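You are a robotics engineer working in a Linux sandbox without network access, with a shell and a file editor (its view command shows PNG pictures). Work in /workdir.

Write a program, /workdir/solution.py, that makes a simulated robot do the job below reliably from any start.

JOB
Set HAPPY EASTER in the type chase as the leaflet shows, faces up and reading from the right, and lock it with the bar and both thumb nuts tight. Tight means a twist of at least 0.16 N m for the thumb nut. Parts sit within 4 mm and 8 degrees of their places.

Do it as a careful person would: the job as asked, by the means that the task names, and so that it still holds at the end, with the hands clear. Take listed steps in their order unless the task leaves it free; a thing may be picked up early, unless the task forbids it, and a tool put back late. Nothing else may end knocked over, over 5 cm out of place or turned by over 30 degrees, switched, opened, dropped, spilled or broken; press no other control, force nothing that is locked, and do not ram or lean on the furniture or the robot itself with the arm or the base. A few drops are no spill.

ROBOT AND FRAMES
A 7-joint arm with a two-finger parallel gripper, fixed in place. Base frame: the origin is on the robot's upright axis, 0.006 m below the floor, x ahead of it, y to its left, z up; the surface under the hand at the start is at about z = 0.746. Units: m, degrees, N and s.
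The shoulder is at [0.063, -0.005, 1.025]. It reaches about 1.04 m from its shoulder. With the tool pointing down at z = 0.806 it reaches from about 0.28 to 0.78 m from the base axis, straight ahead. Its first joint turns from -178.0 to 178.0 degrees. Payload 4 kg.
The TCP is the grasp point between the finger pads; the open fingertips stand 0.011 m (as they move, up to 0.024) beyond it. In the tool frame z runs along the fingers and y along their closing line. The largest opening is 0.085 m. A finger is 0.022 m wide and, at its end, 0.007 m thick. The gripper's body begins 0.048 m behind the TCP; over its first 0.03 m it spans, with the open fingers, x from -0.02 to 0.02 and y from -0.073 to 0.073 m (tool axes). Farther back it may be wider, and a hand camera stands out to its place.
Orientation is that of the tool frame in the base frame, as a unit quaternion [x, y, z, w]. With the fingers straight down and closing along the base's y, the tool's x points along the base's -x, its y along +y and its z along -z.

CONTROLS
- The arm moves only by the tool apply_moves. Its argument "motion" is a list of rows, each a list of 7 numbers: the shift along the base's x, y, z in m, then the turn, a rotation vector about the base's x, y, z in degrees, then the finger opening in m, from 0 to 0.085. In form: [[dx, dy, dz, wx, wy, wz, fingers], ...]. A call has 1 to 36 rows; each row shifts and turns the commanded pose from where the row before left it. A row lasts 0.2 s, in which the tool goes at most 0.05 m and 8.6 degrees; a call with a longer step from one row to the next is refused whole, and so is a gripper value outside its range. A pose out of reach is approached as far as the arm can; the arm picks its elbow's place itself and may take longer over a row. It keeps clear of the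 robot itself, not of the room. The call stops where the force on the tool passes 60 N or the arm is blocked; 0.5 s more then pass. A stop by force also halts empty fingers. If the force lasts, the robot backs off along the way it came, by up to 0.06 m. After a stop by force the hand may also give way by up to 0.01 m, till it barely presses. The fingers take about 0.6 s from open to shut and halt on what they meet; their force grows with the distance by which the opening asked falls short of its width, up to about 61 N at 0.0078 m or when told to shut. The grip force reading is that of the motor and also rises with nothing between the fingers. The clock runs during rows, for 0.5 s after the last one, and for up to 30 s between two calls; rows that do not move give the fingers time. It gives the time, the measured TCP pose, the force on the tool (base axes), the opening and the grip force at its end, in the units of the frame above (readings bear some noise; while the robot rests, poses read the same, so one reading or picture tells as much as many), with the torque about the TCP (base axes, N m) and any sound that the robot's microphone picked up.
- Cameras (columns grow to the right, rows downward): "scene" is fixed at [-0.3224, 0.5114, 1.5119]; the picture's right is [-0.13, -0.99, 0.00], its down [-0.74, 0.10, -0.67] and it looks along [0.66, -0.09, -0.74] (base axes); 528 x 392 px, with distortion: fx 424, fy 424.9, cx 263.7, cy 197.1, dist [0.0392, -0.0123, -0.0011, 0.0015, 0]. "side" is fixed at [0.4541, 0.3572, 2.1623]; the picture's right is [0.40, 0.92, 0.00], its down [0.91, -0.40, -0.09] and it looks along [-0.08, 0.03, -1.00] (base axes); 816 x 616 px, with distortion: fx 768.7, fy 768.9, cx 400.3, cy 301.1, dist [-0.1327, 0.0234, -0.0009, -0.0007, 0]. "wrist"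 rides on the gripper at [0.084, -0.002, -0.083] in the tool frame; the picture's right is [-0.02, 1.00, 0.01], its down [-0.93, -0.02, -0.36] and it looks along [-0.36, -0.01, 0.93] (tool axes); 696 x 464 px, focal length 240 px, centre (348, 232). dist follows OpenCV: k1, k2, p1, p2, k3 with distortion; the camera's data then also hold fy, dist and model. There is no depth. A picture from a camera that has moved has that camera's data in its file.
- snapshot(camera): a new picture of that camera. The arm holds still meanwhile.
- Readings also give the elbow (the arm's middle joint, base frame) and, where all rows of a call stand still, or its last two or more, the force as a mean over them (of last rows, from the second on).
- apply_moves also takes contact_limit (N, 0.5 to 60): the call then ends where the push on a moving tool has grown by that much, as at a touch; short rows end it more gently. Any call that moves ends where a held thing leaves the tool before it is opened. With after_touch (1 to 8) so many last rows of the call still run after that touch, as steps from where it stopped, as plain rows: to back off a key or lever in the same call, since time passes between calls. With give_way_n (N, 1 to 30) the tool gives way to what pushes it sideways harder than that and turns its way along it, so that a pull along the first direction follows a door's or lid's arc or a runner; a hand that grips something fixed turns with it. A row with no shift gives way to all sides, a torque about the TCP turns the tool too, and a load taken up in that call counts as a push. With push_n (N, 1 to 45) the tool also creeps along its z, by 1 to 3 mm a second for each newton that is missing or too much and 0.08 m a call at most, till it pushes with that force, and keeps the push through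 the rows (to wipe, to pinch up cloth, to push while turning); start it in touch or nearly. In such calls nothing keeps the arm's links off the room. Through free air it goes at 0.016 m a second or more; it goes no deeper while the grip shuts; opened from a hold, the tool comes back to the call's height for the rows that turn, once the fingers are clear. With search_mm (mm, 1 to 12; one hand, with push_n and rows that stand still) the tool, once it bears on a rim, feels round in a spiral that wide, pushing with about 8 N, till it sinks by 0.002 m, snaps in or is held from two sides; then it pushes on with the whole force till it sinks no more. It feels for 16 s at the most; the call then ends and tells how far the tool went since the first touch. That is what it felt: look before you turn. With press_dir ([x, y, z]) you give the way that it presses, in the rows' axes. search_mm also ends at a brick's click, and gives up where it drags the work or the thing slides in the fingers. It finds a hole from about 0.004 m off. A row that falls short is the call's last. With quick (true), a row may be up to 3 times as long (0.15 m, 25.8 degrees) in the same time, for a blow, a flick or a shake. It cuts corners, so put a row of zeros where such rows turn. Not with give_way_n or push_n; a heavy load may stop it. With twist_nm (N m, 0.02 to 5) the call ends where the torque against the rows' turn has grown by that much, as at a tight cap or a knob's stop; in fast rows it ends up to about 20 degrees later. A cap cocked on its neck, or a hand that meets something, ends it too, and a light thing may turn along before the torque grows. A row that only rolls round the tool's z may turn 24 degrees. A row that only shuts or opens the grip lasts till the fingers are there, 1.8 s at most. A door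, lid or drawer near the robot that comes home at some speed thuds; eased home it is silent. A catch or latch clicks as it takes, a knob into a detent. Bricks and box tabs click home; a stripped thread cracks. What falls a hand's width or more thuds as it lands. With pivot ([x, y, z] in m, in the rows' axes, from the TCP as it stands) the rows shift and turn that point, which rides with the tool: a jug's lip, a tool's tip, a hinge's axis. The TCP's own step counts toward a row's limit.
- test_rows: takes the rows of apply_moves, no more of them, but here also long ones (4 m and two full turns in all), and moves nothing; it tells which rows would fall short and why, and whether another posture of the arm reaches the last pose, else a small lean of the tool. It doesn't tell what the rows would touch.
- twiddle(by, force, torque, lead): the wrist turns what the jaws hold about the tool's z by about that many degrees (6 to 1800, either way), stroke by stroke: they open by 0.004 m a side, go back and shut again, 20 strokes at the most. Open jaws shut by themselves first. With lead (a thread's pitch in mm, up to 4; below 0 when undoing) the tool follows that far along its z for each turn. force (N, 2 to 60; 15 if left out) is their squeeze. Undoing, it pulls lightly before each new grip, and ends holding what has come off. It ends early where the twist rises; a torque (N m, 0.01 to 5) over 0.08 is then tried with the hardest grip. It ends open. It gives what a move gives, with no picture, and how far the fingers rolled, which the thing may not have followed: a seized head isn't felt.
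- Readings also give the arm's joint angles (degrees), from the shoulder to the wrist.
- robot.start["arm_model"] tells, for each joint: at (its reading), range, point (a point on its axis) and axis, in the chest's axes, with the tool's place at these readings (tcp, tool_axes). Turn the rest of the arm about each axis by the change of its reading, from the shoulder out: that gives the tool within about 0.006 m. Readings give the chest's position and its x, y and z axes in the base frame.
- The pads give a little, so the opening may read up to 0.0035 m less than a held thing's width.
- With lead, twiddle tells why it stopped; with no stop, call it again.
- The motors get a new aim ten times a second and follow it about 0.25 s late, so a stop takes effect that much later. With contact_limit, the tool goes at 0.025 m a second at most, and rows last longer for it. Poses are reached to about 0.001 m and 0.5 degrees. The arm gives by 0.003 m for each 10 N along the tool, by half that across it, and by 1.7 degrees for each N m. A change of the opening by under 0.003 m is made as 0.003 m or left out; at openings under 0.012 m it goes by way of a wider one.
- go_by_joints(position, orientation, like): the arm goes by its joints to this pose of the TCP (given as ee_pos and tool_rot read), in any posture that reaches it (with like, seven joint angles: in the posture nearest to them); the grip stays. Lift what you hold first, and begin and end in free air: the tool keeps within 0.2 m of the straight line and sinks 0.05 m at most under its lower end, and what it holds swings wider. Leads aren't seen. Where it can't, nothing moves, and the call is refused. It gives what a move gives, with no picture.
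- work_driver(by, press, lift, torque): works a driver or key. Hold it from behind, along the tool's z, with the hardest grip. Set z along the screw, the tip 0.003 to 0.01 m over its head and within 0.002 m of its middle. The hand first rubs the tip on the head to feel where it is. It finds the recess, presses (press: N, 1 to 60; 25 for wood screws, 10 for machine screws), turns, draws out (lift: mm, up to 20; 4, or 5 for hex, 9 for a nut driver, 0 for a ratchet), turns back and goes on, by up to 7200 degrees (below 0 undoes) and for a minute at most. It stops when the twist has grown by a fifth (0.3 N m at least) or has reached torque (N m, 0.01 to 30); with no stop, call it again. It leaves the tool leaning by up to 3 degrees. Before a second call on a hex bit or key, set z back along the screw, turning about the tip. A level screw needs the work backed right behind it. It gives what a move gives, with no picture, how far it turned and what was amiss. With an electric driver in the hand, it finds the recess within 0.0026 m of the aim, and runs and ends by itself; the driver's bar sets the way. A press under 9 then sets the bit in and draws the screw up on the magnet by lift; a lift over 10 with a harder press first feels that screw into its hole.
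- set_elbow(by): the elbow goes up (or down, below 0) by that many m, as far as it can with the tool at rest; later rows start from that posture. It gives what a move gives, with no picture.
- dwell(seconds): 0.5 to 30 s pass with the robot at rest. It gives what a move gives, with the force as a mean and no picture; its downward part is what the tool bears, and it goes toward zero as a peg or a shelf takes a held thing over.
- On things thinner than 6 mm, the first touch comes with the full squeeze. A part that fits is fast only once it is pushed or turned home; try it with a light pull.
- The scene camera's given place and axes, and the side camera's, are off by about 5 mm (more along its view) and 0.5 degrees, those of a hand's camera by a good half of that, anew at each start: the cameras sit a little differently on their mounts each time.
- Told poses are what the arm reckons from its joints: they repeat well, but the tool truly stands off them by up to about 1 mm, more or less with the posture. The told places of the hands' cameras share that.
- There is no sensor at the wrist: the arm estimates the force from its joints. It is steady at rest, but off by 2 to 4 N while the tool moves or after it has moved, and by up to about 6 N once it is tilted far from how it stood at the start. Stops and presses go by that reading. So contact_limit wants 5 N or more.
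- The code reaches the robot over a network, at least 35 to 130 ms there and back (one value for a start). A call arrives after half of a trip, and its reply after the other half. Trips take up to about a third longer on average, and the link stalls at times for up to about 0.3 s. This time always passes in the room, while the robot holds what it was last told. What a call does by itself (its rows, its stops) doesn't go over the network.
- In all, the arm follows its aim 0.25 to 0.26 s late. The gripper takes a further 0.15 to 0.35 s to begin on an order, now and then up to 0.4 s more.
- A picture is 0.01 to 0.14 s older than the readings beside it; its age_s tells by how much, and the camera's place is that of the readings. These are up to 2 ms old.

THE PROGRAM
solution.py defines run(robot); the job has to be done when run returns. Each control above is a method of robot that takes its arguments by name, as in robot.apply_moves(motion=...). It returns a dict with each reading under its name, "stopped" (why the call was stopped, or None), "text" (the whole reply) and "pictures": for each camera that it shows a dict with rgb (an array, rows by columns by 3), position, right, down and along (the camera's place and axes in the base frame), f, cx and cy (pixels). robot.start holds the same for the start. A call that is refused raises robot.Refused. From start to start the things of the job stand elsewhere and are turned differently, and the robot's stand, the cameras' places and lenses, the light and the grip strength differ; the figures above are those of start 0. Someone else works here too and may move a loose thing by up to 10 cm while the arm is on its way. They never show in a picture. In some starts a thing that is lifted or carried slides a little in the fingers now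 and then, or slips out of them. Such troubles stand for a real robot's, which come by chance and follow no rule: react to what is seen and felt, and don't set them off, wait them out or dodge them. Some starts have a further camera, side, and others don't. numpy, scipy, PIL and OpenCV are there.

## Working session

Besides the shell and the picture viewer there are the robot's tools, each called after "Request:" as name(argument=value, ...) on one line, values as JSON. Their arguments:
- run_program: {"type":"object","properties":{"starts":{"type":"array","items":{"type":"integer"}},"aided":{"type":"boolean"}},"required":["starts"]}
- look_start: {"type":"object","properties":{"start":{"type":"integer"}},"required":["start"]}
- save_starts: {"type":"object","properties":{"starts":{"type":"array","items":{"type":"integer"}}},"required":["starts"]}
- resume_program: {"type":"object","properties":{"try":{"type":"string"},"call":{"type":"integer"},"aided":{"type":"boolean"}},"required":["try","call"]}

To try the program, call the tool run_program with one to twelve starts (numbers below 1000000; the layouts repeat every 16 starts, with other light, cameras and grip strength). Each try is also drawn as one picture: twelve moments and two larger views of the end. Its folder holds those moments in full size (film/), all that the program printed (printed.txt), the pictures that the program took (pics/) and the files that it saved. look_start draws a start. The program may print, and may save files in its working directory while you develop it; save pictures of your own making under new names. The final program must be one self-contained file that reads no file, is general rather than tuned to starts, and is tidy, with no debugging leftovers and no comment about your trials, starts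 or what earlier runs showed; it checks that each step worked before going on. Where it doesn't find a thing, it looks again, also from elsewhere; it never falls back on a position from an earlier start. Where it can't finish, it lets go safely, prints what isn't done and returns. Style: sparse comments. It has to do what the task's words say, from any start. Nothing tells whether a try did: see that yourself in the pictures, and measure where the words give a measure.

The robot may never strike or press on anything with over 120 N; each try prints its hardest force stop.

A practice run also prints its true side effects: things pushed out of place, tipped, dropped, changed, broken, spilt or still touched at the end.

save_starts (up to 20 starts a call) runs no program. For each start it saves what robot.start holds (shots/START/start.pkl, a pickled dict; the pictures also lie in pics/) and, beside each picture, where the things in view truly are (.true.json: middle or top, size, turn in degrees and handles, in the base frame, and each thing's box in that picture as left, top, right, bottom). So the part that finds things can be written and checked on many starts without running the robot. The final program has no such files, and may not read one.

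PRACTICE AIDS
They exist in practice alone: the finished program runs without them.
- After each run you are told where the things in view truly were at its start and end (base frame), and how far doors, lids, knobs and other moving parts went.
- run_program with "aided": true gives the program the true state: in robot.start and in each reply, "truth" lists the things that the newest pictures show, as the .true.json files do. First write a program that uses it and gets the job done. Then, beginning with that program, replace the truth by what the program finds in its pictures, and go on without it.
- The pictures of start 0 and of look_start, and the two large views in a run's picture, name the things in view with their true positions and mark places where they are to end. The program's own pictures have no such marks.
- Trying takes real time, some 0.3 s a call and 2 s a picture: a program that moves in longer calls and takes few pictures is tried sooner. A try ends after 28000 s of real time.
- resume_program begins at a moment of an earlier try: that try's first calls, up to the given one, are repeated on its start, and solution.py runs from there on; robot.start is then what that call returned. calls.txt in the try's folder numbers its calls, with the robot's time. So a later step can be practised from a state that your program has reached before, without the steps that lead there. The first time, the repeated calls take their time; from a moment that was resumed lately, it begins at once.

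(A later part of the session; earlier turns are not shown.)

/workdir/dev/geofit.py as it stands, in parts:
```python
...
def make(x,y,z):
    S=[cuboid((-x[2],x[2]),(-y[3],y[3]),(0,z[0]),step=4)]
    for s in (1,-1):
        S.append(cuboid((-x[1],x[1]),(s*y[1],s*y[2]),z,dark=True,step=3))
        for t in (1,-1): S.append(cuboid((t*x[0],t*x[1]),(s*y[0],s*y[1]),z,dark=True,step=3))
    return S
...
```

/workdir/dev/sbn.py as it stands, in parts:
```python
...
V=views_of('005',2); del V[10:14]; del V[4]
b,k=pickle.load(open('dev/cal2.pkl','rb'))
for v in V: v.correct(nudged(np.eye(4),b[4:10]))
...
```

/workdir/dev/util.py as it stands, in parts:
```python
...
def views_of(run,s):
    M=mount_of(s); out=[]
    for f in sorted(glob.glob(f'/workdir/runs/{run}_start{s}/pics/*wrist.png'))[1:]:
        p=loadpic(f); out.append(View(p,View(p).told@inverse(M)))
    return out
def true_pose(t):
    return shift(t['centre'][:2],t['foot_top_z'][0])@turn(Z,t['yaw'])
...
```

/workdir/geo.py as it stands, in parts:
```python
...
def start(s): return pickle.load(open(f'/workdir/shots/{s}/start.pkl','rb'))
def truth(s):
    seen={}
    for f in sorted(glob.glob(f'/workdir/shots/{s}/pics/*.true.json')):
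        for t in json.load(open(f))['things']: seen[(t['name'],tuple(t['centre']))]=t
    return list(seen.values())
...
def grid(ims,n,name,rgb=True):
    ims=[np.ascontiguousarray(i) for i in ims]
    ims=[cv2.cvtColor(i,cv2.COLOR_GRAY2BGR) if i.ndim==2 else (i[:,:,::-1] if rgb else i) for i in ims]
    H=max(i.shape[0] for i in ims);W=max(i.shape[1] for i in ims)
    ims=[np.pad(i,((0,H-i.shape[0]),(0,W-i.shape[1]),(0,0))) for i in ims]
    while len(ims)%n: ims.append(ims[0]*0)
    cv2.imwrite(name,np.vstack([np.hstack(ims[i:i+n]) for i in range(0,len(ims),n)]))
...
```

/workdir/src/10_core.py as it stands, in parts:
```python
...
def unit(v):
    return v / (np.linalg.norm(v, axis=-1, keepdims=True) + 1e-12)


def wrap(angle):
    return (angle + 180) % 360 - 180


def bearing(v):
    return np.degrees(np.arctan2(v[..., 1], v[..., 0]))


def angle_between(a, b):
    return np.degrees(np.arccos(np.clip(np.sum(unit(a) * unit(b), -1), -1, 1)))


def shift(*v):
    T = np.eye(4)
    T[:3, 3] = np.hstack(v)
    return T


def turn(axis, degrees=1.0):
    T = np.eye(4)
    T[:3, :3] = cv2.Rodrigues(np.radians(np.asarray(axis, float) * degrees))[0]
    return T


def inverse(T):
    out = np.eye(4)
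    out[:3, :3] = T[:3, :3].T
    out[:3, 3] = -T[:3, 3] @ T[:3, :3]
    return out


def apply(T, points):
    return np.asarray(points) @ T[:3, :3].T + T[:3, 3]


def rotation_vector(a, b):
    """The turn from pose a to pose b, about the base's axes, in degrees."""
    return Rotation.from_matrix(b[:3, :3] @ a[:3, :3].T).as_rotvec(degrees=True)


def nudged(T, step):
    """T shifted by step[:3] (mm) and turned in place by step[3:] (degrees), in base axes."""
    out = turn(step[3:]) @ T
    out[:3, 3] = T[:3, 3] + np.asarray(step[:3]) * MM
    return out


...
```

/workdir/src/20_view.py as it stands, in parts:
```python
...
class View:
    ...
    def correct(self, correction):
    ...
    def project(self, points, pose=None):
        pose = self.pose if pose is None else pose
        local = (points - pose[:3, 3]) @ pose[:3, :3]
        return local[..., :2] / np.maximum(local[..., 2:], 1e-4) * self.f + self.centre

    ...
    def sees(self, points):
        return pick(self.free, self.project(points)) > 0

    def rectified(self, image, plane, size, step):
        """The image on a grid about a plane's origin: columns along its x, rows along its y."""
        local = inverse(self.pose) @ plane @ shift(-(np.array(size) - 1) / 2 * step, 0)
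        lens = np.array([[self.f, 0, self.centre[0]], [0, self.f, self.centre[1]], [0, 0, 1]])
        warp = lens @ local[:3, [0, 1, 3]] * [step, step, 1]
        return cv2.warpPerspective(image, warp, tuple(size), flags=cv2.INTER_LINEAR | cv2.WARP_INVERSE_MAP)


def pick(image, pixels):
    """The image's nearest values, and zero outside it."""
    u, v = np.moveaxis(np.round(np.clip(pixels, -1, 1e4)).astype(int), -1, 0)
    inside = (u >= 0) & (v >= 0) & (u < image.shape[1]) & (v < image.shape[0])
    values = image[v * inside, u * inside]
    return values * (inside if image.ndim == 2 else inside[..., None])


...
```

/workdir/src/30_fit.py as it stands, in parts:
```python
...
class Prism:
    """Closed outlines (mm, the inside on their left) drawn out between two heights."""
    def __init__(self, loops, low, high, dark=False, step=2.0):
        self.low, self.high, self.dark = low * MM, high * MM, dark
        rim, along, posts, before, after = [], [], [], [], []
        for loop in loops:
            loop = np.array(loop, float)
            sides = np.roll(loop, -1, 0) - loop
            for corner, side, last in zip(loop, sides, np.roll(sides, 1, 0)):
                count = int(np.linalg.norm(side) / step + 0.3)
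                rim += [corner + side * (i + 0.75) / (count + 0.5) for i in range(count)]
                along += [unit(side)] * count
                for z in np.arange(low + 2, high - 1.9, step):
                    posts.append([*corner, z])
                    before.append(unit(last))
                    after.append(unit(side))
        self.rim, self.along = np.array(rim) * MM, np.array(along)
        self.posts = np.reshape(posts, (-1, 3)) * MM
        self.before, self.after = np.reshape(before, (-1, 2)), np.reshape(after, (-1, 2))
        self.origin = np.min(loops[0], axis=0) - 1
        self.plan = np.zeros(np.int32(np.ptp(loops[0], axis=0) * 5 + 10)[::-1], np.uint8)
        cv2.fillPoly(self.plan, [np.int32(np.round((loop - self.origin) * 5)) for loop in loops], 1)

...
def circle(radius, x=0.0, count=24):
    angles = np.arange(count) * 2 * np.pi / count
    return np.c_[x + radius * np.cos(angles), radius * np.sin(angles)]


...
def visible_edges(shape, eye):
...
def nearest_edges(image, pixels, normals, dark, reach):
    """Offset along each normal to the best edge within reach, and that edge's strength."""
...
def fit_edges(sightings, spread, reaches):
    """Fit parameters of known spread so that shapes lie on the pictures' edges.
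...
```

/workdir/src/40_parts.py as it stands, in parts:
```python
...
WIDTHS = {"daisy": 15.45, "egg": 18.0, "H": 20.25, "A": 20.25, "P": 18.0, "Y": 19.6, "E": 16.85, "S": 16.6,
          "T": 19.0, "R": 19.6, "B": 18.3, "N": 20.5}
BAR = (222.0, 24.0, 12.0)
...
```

View /workdir/v/a.jpg

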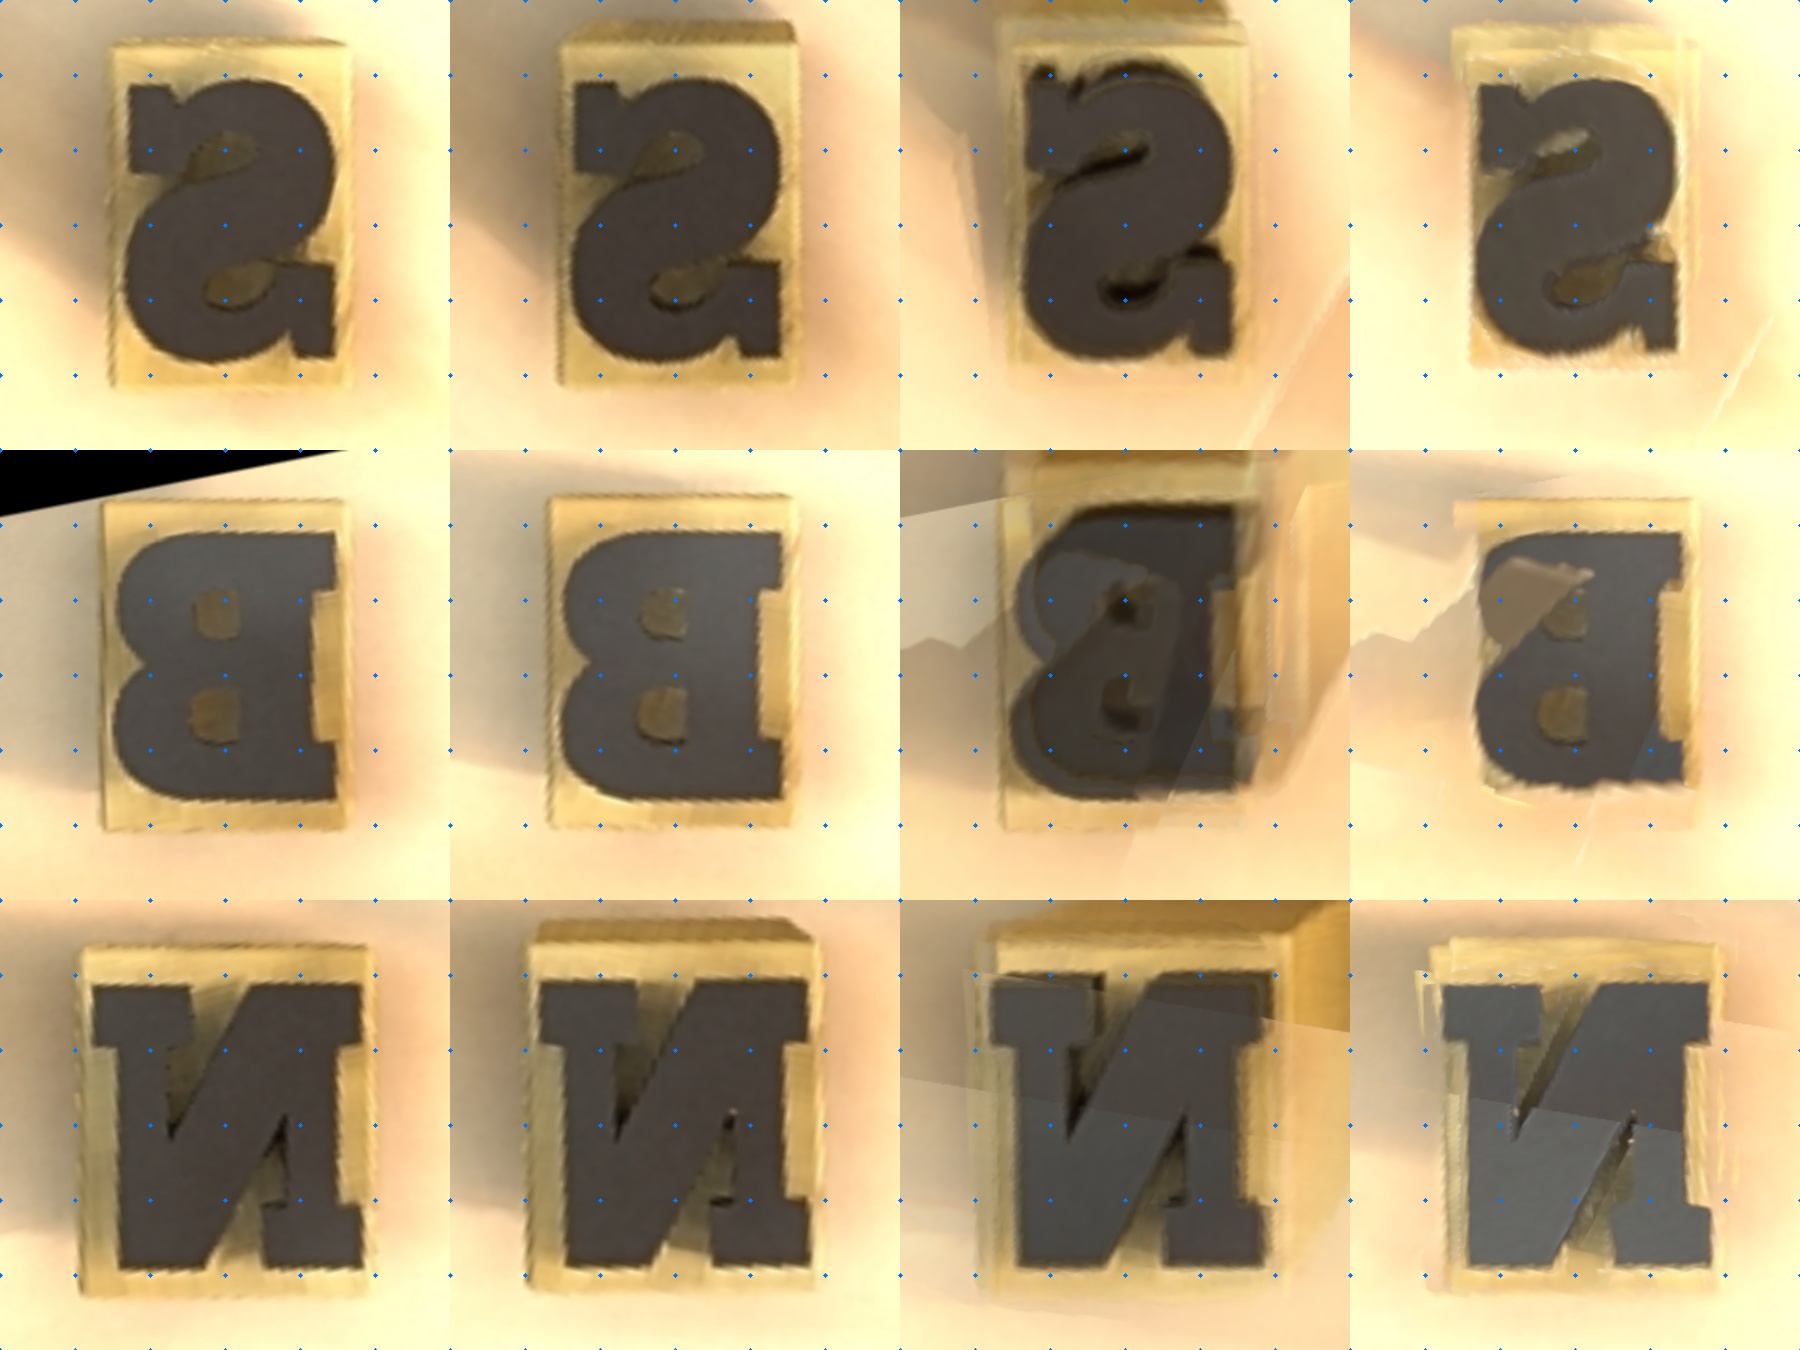

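```bash
cd /workdir && python3 - <<'E'
import numpy as np,pickle
def P(c,k,*L): return [(np.array(l,float)-c)*[1,-1]/1.5*k for l in L]
A={'S':P((229.5,220),1.005,[(128,85),(168,85),(179,106),(197,90),(222,81),(248,79),(280,85),(308,102),(326,128),(334,160),(331,192),(318,222),(295,245),(265,258),(230,268),(206,281),(208,303),(232,311),(262,297),(274,263),(335,263),(335,357),(297,357),(289,335),(270,349),(243,359),(210,361),(178,354),(150,337),(131,311),(124,280),(128,248),(142,218),(165,197),(195,183),(230,173),(254,160),(252,138),(228,130),(199,144),(185,172),(128,172)]),
'B':P((225,665.5),1.055,[(336,532),(336,591),(313,591),(313,741),(336,741),(336,799),(180,798),(132,772),(114,725),(122,688),(143,664),(124,640),(117,605),(132,562),(180,534)],[(238,588),(238,638),(208,638),(192,612),(208,588)],[(238,687),(238,742),(204,742),(187,714),(204,687)]),
'N':P((228,1126.5),1,[(93,985),(190,985),(190,1047),(167,1047),(167,1140),(248,985),(362,985),(362,1046),(337,1046),(337,1205),(362,1205),(362,1268),(263,1268),(263,1205),(287,1205),(287,1112),(205,1268),(118,1268),(118,1047),(93,1047)])}
pickle.dump(A,open('dev/auto.pkl','wb'))
E
sed -i 's/"B": 18.3, "N": 20.5/"B": 18.0, "N": 20.25/' src/40_parts.py; python3 -m dev.faces; python3 - <<'E'
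import sys; sys.path.insert(0,'/workdir')
from dev.util import *
V=views_of('005',2); del V[10:14]; del V[4]
b,k=pickle.load(open('dev/cal2.pkl','rb'))
for v in V: v.correct(nudged(np.eye(4),b[4:10]))
T0=true_pose([t for t in truth(2) if 'chase' in t['name']][0]); T=nudged(T0,np.r_[b[:3],b[10:12],b[3]])
ims=[]
for c in (np.array((.373,-.337,.755)),np.array((.416,-.344,.76)),apply(T,[.1,0,.015]),apply(T,[-.1,0,.015])):
    VV=[v for v in V if v.sees(c[None])[0] and np.linalg.norm(v.eye-c)<.25 and 30<v.project(c)[0]<660 and v.project(c)[1]>30]
    VV.sort(key=lambda v:-angle_between(v.eye-c,Z))
    for v in VV[:3]+VV[-1:]:
        z=unit(v.eye-c); x=unit(np.cross(Z,z)); P=shift(c); P[:3,:3]=np.c_[x,np.cross(z,x),z]
        ims.append(v.rectified(v.rgb,P,(360,360),.000125)[::-1].copy()); cv2.putText(ims[-1],'%.0f'%angle_between(z,Z),(5,20),0,.6,(255,0,0))
grid(ims,4,'v/a.jpg')
E
```

```text
/workdir/dev/faces.py:28: DeprecationWarning: 'count' is passed as positional argument
  s=re.sub(r'FACES = \{\n.*?\n\}',lambda m:'FACES = {\n'+out+'}',s,1,re.S)
```

View /workdir/v/a.jpg

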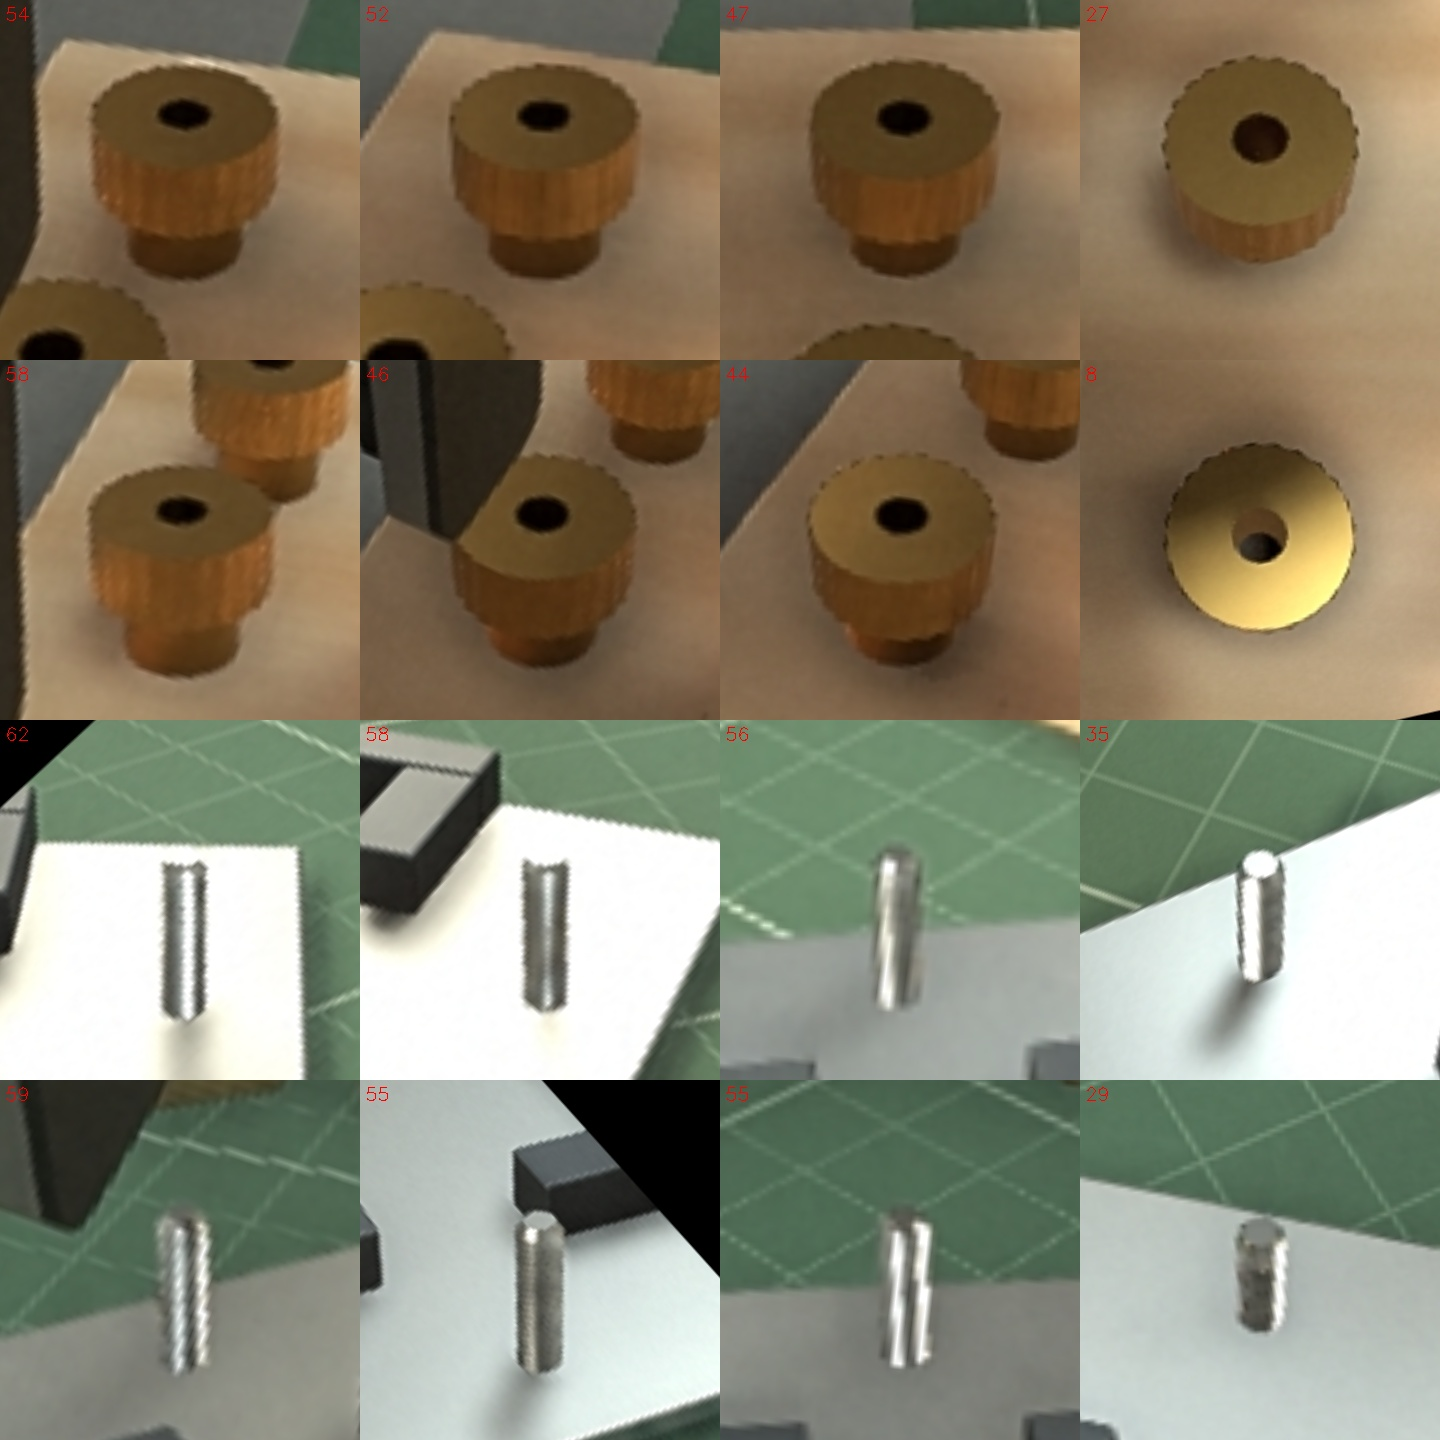

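```bash
cd /workdir && cat > dev/nutfit.py <<'E'
from dev.util import *
V=views_of('005',2); del V[10:14]; del V[4]
b,k=pickle.load(open('dev/cal2.pkl','rb'))
for v in V: v.correct(nudged(np.eye(4),b[4:10]))
T0=true_pose([t for t in truth(2) if 'chase' in t['name']][0]); TC=nudged(T0,np.r_[b[:3],b[10:12],b[3]])
def near(c,d=.2): return [v for v in V if v.sees(np.array(c)[None])[0] and np.linalg.norm(v.eye-c)<d]
def tune(make,p,T,VV,spread):
    p=np.array(p,float)
    def score(p):
        tot=0;n=0;S=make(*p)
        for v in VV:
            P,al,air,dark=visible_edges(S,apply(inverse(T),v.eye)); px=v.project(apply(T,P)); ok=pick(v.free,px)>0
            if ok.sum()<3: continue
            nr=unit(v.project(apply(T,P+al*MM))-px)[:,::-1]*[1,-1]
            o,s=nearest_edges(v.rgb,px[ok],nr[ok],dark[ok]&False,2.5); tot+=np.sum(np.exp(-(o/.9)**2)*s*s/(s*s+16)); n+=ok.sum()
        return tot/n
    for st in (1,.7,.5,.3,.2,.1):
        s,sh,n=fit_edges([(make(*p),v,v.free,lambda s,v:(nudged(T,s),v.pose)) for v in VV],spread,(5,3,2,2)); T=nudged(T,s)
        for i in range(len(p)):
            C=[p+np.eye(len(p))[i]*st*j for j in (-2,-1,0,1,2)]; p=max(C,key=score)
    print(p,T[:3,3],bearing(T[:3,0]),sh,len(VV))
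def nut(r,rc,rb,neck,top): return [Prism([circle(r),circle(rb,0,12)[::-1]],neck,top,step=1.5),Prism([circle(rc)],0,neck,step=1.5)]
for c in ((.373,-.337),(.416,-.344)):
    tune(nut,[11.2,7.2,3.2,12,23],shift(c,.7455),near([*c,.76]),[2,2,1,0,0,0])
def bar(L,w,h,x,r): return [Prism([[(-L,-w),(L,-w),(L,w),(-L,w)],circle(r,x,12)[::-1],circle(r,-x,12)[::-1]],0,h,step=1.5)]
T=true_pose([t for t in truth(2) if 'bar' in t['name']][0])
tune(bar,[111.5,12,12,100.5,3.6],T,near(T[:3,3],.25),[2,2,1,0,0,1])
def studs(x,r,h): return [Prism([circle(r,s*x,12)],4,h,step=1.5) for s in (1,-1)]
tune(studs,[100,3,27],TC,V[:9],[.3,.3,0,0,0,.1])
print(k)
E
time python3 -m dev.nutfit
```

```text
Traceback (most recent call last):
  File "<frozen runpy>", line 203, in _run_module_as_main
  File "<frozen runpy>", line 88, in _run_code
  File "/workdir/dev/nutfit.py", line 24, in <module>
    tune(nut,[11.2,7.2,3.2,12,23],shift(c,.7455),near([*c,.76]),[2,2,1,0,0,0])
    ~~~~^^^^^^^^^^^^^^^^^^^^^^^^^^^^^^^^^^^^^^^^^^^^^^^^^^^^^^^^^^^^^^^^^^^^^^
  File "/workdir/dev/nutfit.py", line 20, in tune
    C=[p+np.eye(len(p))[i]*st*j for j in (-2,-1,0,1,2)]; p=max(C,key=score)
                                                           ~~~^^^^^^^^^^^^^
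  File "/workdir/dev/nutfit.py", line 12, in score
    P,al,air,dark=visible_edges(S,apply(inverse(T),v.eye)); px=v.project(apply(T,P)); ok=pick(v.free,px)>0
                  ~~~~~~~~~~~~~^^^^^^^^^^^^^^^^^^^^^^^^^^^
  File "/workdir/src/30_fit.py", line 66, in visible_edges
    found = [prism.edges(eye) for prism in shape]
             ~~~~~~~~~~~^^^^^
  File "/workdir/src/30_fit.py", line 40, in edges
    flat, side, up = np.c_[self.along, np.zeros(count)], outward(self.along), np.tile(Z, (count, 1))
                                                         ~~~~~~~^^^^^^^^^^^^
  File "/workdir/src/30_fit.py", line 37, in outward
    return np.c_[along[:, 1], -along[:, 0], np.zeros(len(along))]
                 ~~~~~^^^^^^
IndexError: too many indices for array: array is 1-dimensional, but 2 were indexed

real	0m1.554s
user	0m1.459s
sys	0m0.072s
```

```bash
cd /workdir && sed -i 's|count = int(np.linalg.norm(side) / step + 0.3)|count = max(1, int(np.linalg.norm(side) / step + 0.3))|' src/30_fit.py && time python3 -m dev.nutfit
```

```text
[11.3  4.6  3.2 12.7 23. ] [ 0.3724 -0.3366  0.7416] 0.0 0.9030390738060782 7
[11.3  5.9  3.3 12.5 23. ] [ 0.4162 -0.3438  0.7416] 0.0 0.8579310344827586 8
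[111.2  12.   11.7 100.5   3.8] [ 0.5035 -0.3179  0.7447] -75.15354916523559 0.9803836094158674 8
[100.1   3.   24.3] [0.498  0.0038 0.7428] 133.182711519517 0.6090534979423868 9
[array([ 64.9872,  76.6354, 115.4371]), array([12.7593, 37.4805, 46.7315, 47.675 ]), array([-0.2176,  8.9204])]
real	0m8.187s
user	0m8.102s
sys	0m0.060s
```

```bash
cd /workdir
python3 - <<'E'
import sys; sys.path.insert(0,'/workdir')
from dev.util import *
L=pickle.load(open('runs/005_start2/log.pkl','rb'))
last=None
for r,c in L[:32]:
    H=turn(Z,c[3])@turn(X,180)@turn(Y,c[4]); M=np.eye(4); M[:3,:3]=Rotation.from_quat(r['tool_rot']).as_matrix()
    print(np.round((r['ee_pos']-c[:3])*1000,1),np.round(rotation_vector(H,M),1),None if last is None else np.round((c-last)*[1e3,1e3,1e3,1,1]),r['force'],r['width'])
    last=c
print(open('runs/005_start2/pics/004_wrist.json').read()); print(start(2)['arm_model'])
E
```

```text
[-0.5  0.3  0.1] [ 0.3 -0.1 -0.3] None [-1.1, 0.3, -0.5] 0.0853
[0.1 0.5 0.4] [-0.1  0.1 -0.4] [-22.   1.   7.  40.  20.] [-0.1, 1.1, -1.1] 0.0853
[-0.2 -0.2  0.6] [ 0.   0.1 -0.1] [ -7. -16.   7.  50. -35.] [-1.2, -0.3, -0.6] 0.0853
[ 0.1 -0.1  0.6] [-0.1  0.1 -0.2] [-29.  29. -14.  15.  15.] [0.0, 1.7, -2.5] 0.0853
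[ 7.9  5.  -4.3] [ 0.6  6.3 -8.2] [-39. -30.  28.  45.  35.] [-1.6, -1.5, 0.3] 0.0853
[ 7.4  4.8 -4.6] [-4.2  6.5 -7.2] [ 36.   0.  82.   0. -35.] [0.6, -0.4, -0.8] 0.0853
[ 7.7  5.5 -4.7] [-7.6  1.6 -7.1] [   2.  -30. -110.   45.    0.] [0.2, 2.2, 0.2] 0.0853
[ 7.3  5.3 -3.8] [-6.3 -6.1 -5.6] [ 30.  28.  14.  45. -15.] [-0.7, 0.4, -1.2] 0.0853
[ 7.3  5.6 -4.2] [-3.6 -5.1 -8.2] [ 27. -26. -11.  45.  40.] [-0.8, -0.5, 1.1] 0.0853
[ 7.2  6.  -4.6] [-1.5 -7.7 -7. ] [-19.  19.  -3.   0. -25.] [-1.0, 0.4, -0.4] 0.0853
[ 7.2  6.  -4.6] [-1.5 -7.7 -6.9] [0. 0. 0. 0. 0.] [-1.0, 0.0, -0.4] 0.0598
[ 7.2  6.  -4.6] [-1.5 -7.7 -6.9] [0. 0. 0. 0. 0.] [-0.8, 0.4, -0.4] 0.0401
[ 7.2  6.  -4.6] [-1.5 -7.7 -6.9] [0. 0. 0. 0. 0.] [-0.8, 0.3, -0.5] 0.0245
[ 7.2  6.  -4.6] [-1.5 -7.7 -7.2] [0. 0. 0. 0. 0.] [-0.7, 0.3, -0.5] 0.0
[ 7.2  6.  -4.6] [-1.5 -7.7 -7.1] [0. 0. 0. 0. 0.] [-0.7, 0.2, -0.7] 0.0853
[ 8.3  6.  -3.6] [-6.3  4.6 -6.8] [-239.  351.  -17. -115.    0.] [-1.5, -0.1, -0.2] 0.0853
[ 7.9  6.2 -3.6] [-3.7  6.7 -7.2] [  5.  34.   0. -25.   0.] [0.6, 0.5, -0.4] 0.0853
[ 7.9  5.7 -4.3] [-3.7  6.7 -7.2] [60. -5.  0.  0.  0.] [1.2, 0.7, -1.5] 0.0853
[ 7.9  5.9 -3.9] [-6.1  4.6 -6.9] [ -82. -128.    0.   25.    0.] [-1.0, 1.2, -0.9] 0.0853
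[ 7.4  6.2 -3.7] [-3.8  6.6 -6.8] [  5.  34.   0. -25.   0.] [-0.2, 0.4, -0.8] 0.0853
[ 7.9  5.9 -3.8] [-3.8  6.6 -6.8] [60. -5.  0.  0.  0.] [-0.6, 1.5, -0.1] 0.0853
[ 8.4  5.8 -4.2] [-6.4  4.8 -7.2] [ 37. -15.   7.  25.   0.] [-0.5, 0.1, 0.2] 0.0853
[ 8.2  6.2 -3.9] [-4.   6.8 -6.8] [  5.  34.   0. -25.   0.] [-1.5, 1.6, -0.5] 0.0853
[ 7.8  5.7 -3.8] [-4.   6.8 -6.8] [60. -5.  0.  0.  0.] [-0.1, 0.5, 0.0] 0.0853
[ 7.6  6.  -3.8] [-6.4  4.7 -7. ] [63. -3.  0. 25.  0.] [-0.6, 1.6, 0.2] 0.0853
[ 7.6  6.3 -4.2] [-4.   6.8 -6.7] [  5.  34.   0. -25.   0.] [-0.8, -0.4, -1.3] 0.0853
[ 7.4  6.1 -4. ] [-4.   6.8 -7.1] [60. -5.  0.  0.  0.] [0.5, 0.9, 0.2] 0.0853
[ 8.   6.6 -4. ] [-6.4  4.7 -7. ] [-30. -30.   0.  25.   0.] [0.3, 0.9, -0.7] 0.0853
[ 7.8  6.6 -3.9] [-4.   6.8 -6.7] [  5.  34.   0. -25.   0.] [-0.8, 0.5, -0.5] 0.0853
[ 7.7  6.2 -3.9] [-3.8  6.7 -7.2] [60. -5.  0.  0.  0.] [-1.5, 0.6, 0.4] 0.0853
[ 7.4  6.5 -4.1] [-6.3  4.6 -7. ] [-158. -109.    0.   25.    0.] [-0.5, 0.7, -0.8] 0.0853
[ 7.5  6.6 -3.7] [-3.6  6.7 -7. ] [  5.  34.   0. -25.   0.] [-1.2, -0.7, 1.2] 0.0853
{"position": [0.4869, -0.0207, 0.9234], "right": [-0.9197, 0.392, -0.0243], "down": [0.3829, 0.9087, 0.1662], "along": [0.0872, 0.1435, -0.9858], "f": 269.2, "cx": 348.0, "cy": 232.0, "age_s": 0.096}
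{'at': [20.36, 28.04, 39.35, 80.55, -17.81, 77.69, -160.69], 'range': [[-175.0, 175.0], [-126.0, 126.0], [-175.0, 175.0], [2.0, 145.0], [-175.0, 175.0], [-117.0, 117.0], [-175.0, 175.0]], 'point': [[0.06, 0.0, -0.1284], [0.0619, -0.005, 0.0], [0.1568, 0.0234, 0.1857], [0.2512, 0.0637, 0.3695], [0.4448, 0.0017, 0.323], [0.5424, -0.0326, 0.3004], [0.5425, -0.0323, 0.1329]], 'axis': [[0.0, 0.0, 1.0], [-0.3479, 0.9375, 0.0], [-0.4408, -0.1635, -0.8826], [0.2557, 0.9196, -0.2981], [-0.9211, 0.3254, 0.2137], [0.3333, 0.9428, 0.0007], [0.0002, -0.0008, 1.0]], 'slides': [False, False, False, False, False, False, False], 'tcp': [0.5424, -0.0322, -0.0091], 'tool_axes': [[-1.0, 0.0027, 0.0002], [0.0027, 1.0, 0.0008], [-0.0002, 0.0008, -1.0]]}
```

```bash
cd /workdir && python3 - <<'E'
import sys; sys.path.insert(0,'/workdir')
from dev.util import *
C=np.array([np.r_[start(s)['chest position'],np.ravel(start(s)['chest axes'])[:2],start(s)['arm_model']['point'][0],start(s)['ee_pos'][2]] for s in range(33)]); print(C.min(0),C.max(0))
L=pickle.load(open('runs/005_start2/log.pkl','rb'))
for r,c in L[:10]+L[15:70:6]:
    R=Rotation.from_quat(r['tool_rot']).as_matrix(); p=np.array(r['ee_pos'])-[.06,0,0]
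    print(r['joint angles'],round(wrap(bearing(R[:,0])-bearing(p))),round(np.hypot(*p[:2]),2),r["joints allow a turn about the tool's z of"])
E
```

```text
[-0.0002 -0.0001  1.0245  1.     -0.0005  0.06    0.     -0.1284  0.9697] [ 0.0002  0.0002  1.0249  1.      0.0004  0.06    0.     -0.1284  1.0768]
[18.7, 40.0, 25.1, 101.7, -23.6, 43.6, -131.6] -153 0.47 [80.0, -360.0]
[30.4, 44.3, 26.6, 95.7, -1.0, 53.5, -118.8] -113 0.44 [110.0, -350.0]
[-13.3, 40.0, -8.5, 97.2, -8.3, 52.4, -48.1] -61 0.44 [170.0, -290.0]
[1.7, 33.8, -4.0, 111.9, 3.8, 34.6, -53.2] -50 0.41 [190.0, -290.0]
[17.9, 23.9, 13.8, 145.1, -5.2, -16.3, -9.5] -10 0.38 [230.0, -220.0]
[16.0, 27.8, 18.0, 98.2, -4.9, 62.1, -4.1] -9 0.41 [230.0, -250.0]
[7.3, 35.9, 6.8, 109.3, 5.7, 37.4, 31.7] 40 0.42 [270.0, -200.0]
[20.6, 37.6, 7.0, 106.7, 27.4, 40.9, 46.9] 81 0.45 [300.0, -160.0]
[-32.0, 53.6, -38.1, 85.3, 16.7, 61.2, 121.2] 130 0.47 [350.0, -90.0]
[-14.5, 37.4, -23.0, 111.2, 33.4, 30.2, 96.1] 127 0.45 [360.0, -110.0]
[65.0, 40.2, 11.0, 104.3, -11.3, 44.3, -34.1] -46 0.41 [190.0, -280.0]
[50.8, 38.8, 12.6, 106.1, -9.5, 44.1, -20.3] -29 0.4 [210.0, -260.0]
[40.2, 52.7, 13.2, 73.4, -9.0, 62.6, -13.8] -20 0.55 [190.0, -230.0]
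[39.2, 35.5, 14.2, 114.2, -7.9, 38.5, -7.5] -14 0.37 [220.0, -250.0]
[34.6, 39.8, 13.9, 103.8, -7.8, 44.3, -4.5] -10 0.42 [220.0, -240.0]
[-8.3, 45.5, 14.8, 92.5, -4.6, 45.9, 35.3] 34 0.5 [260.0, -190.0]
[-28.5, 28.8, 15.2, 136.0, 1.5, 15.5, 53.4] 61 0.29 [310.0, -200.0]
[-32.2, 27.0, 16.4, 143.6, 2.8, 9.2, 57.1] 67 0.25 [320.0, -190.0]
[-37.0, 40.4, 15.1, 102.8, -3.1, 36.8, 64.0] 65 0.47 [290.0, -170.0]
```

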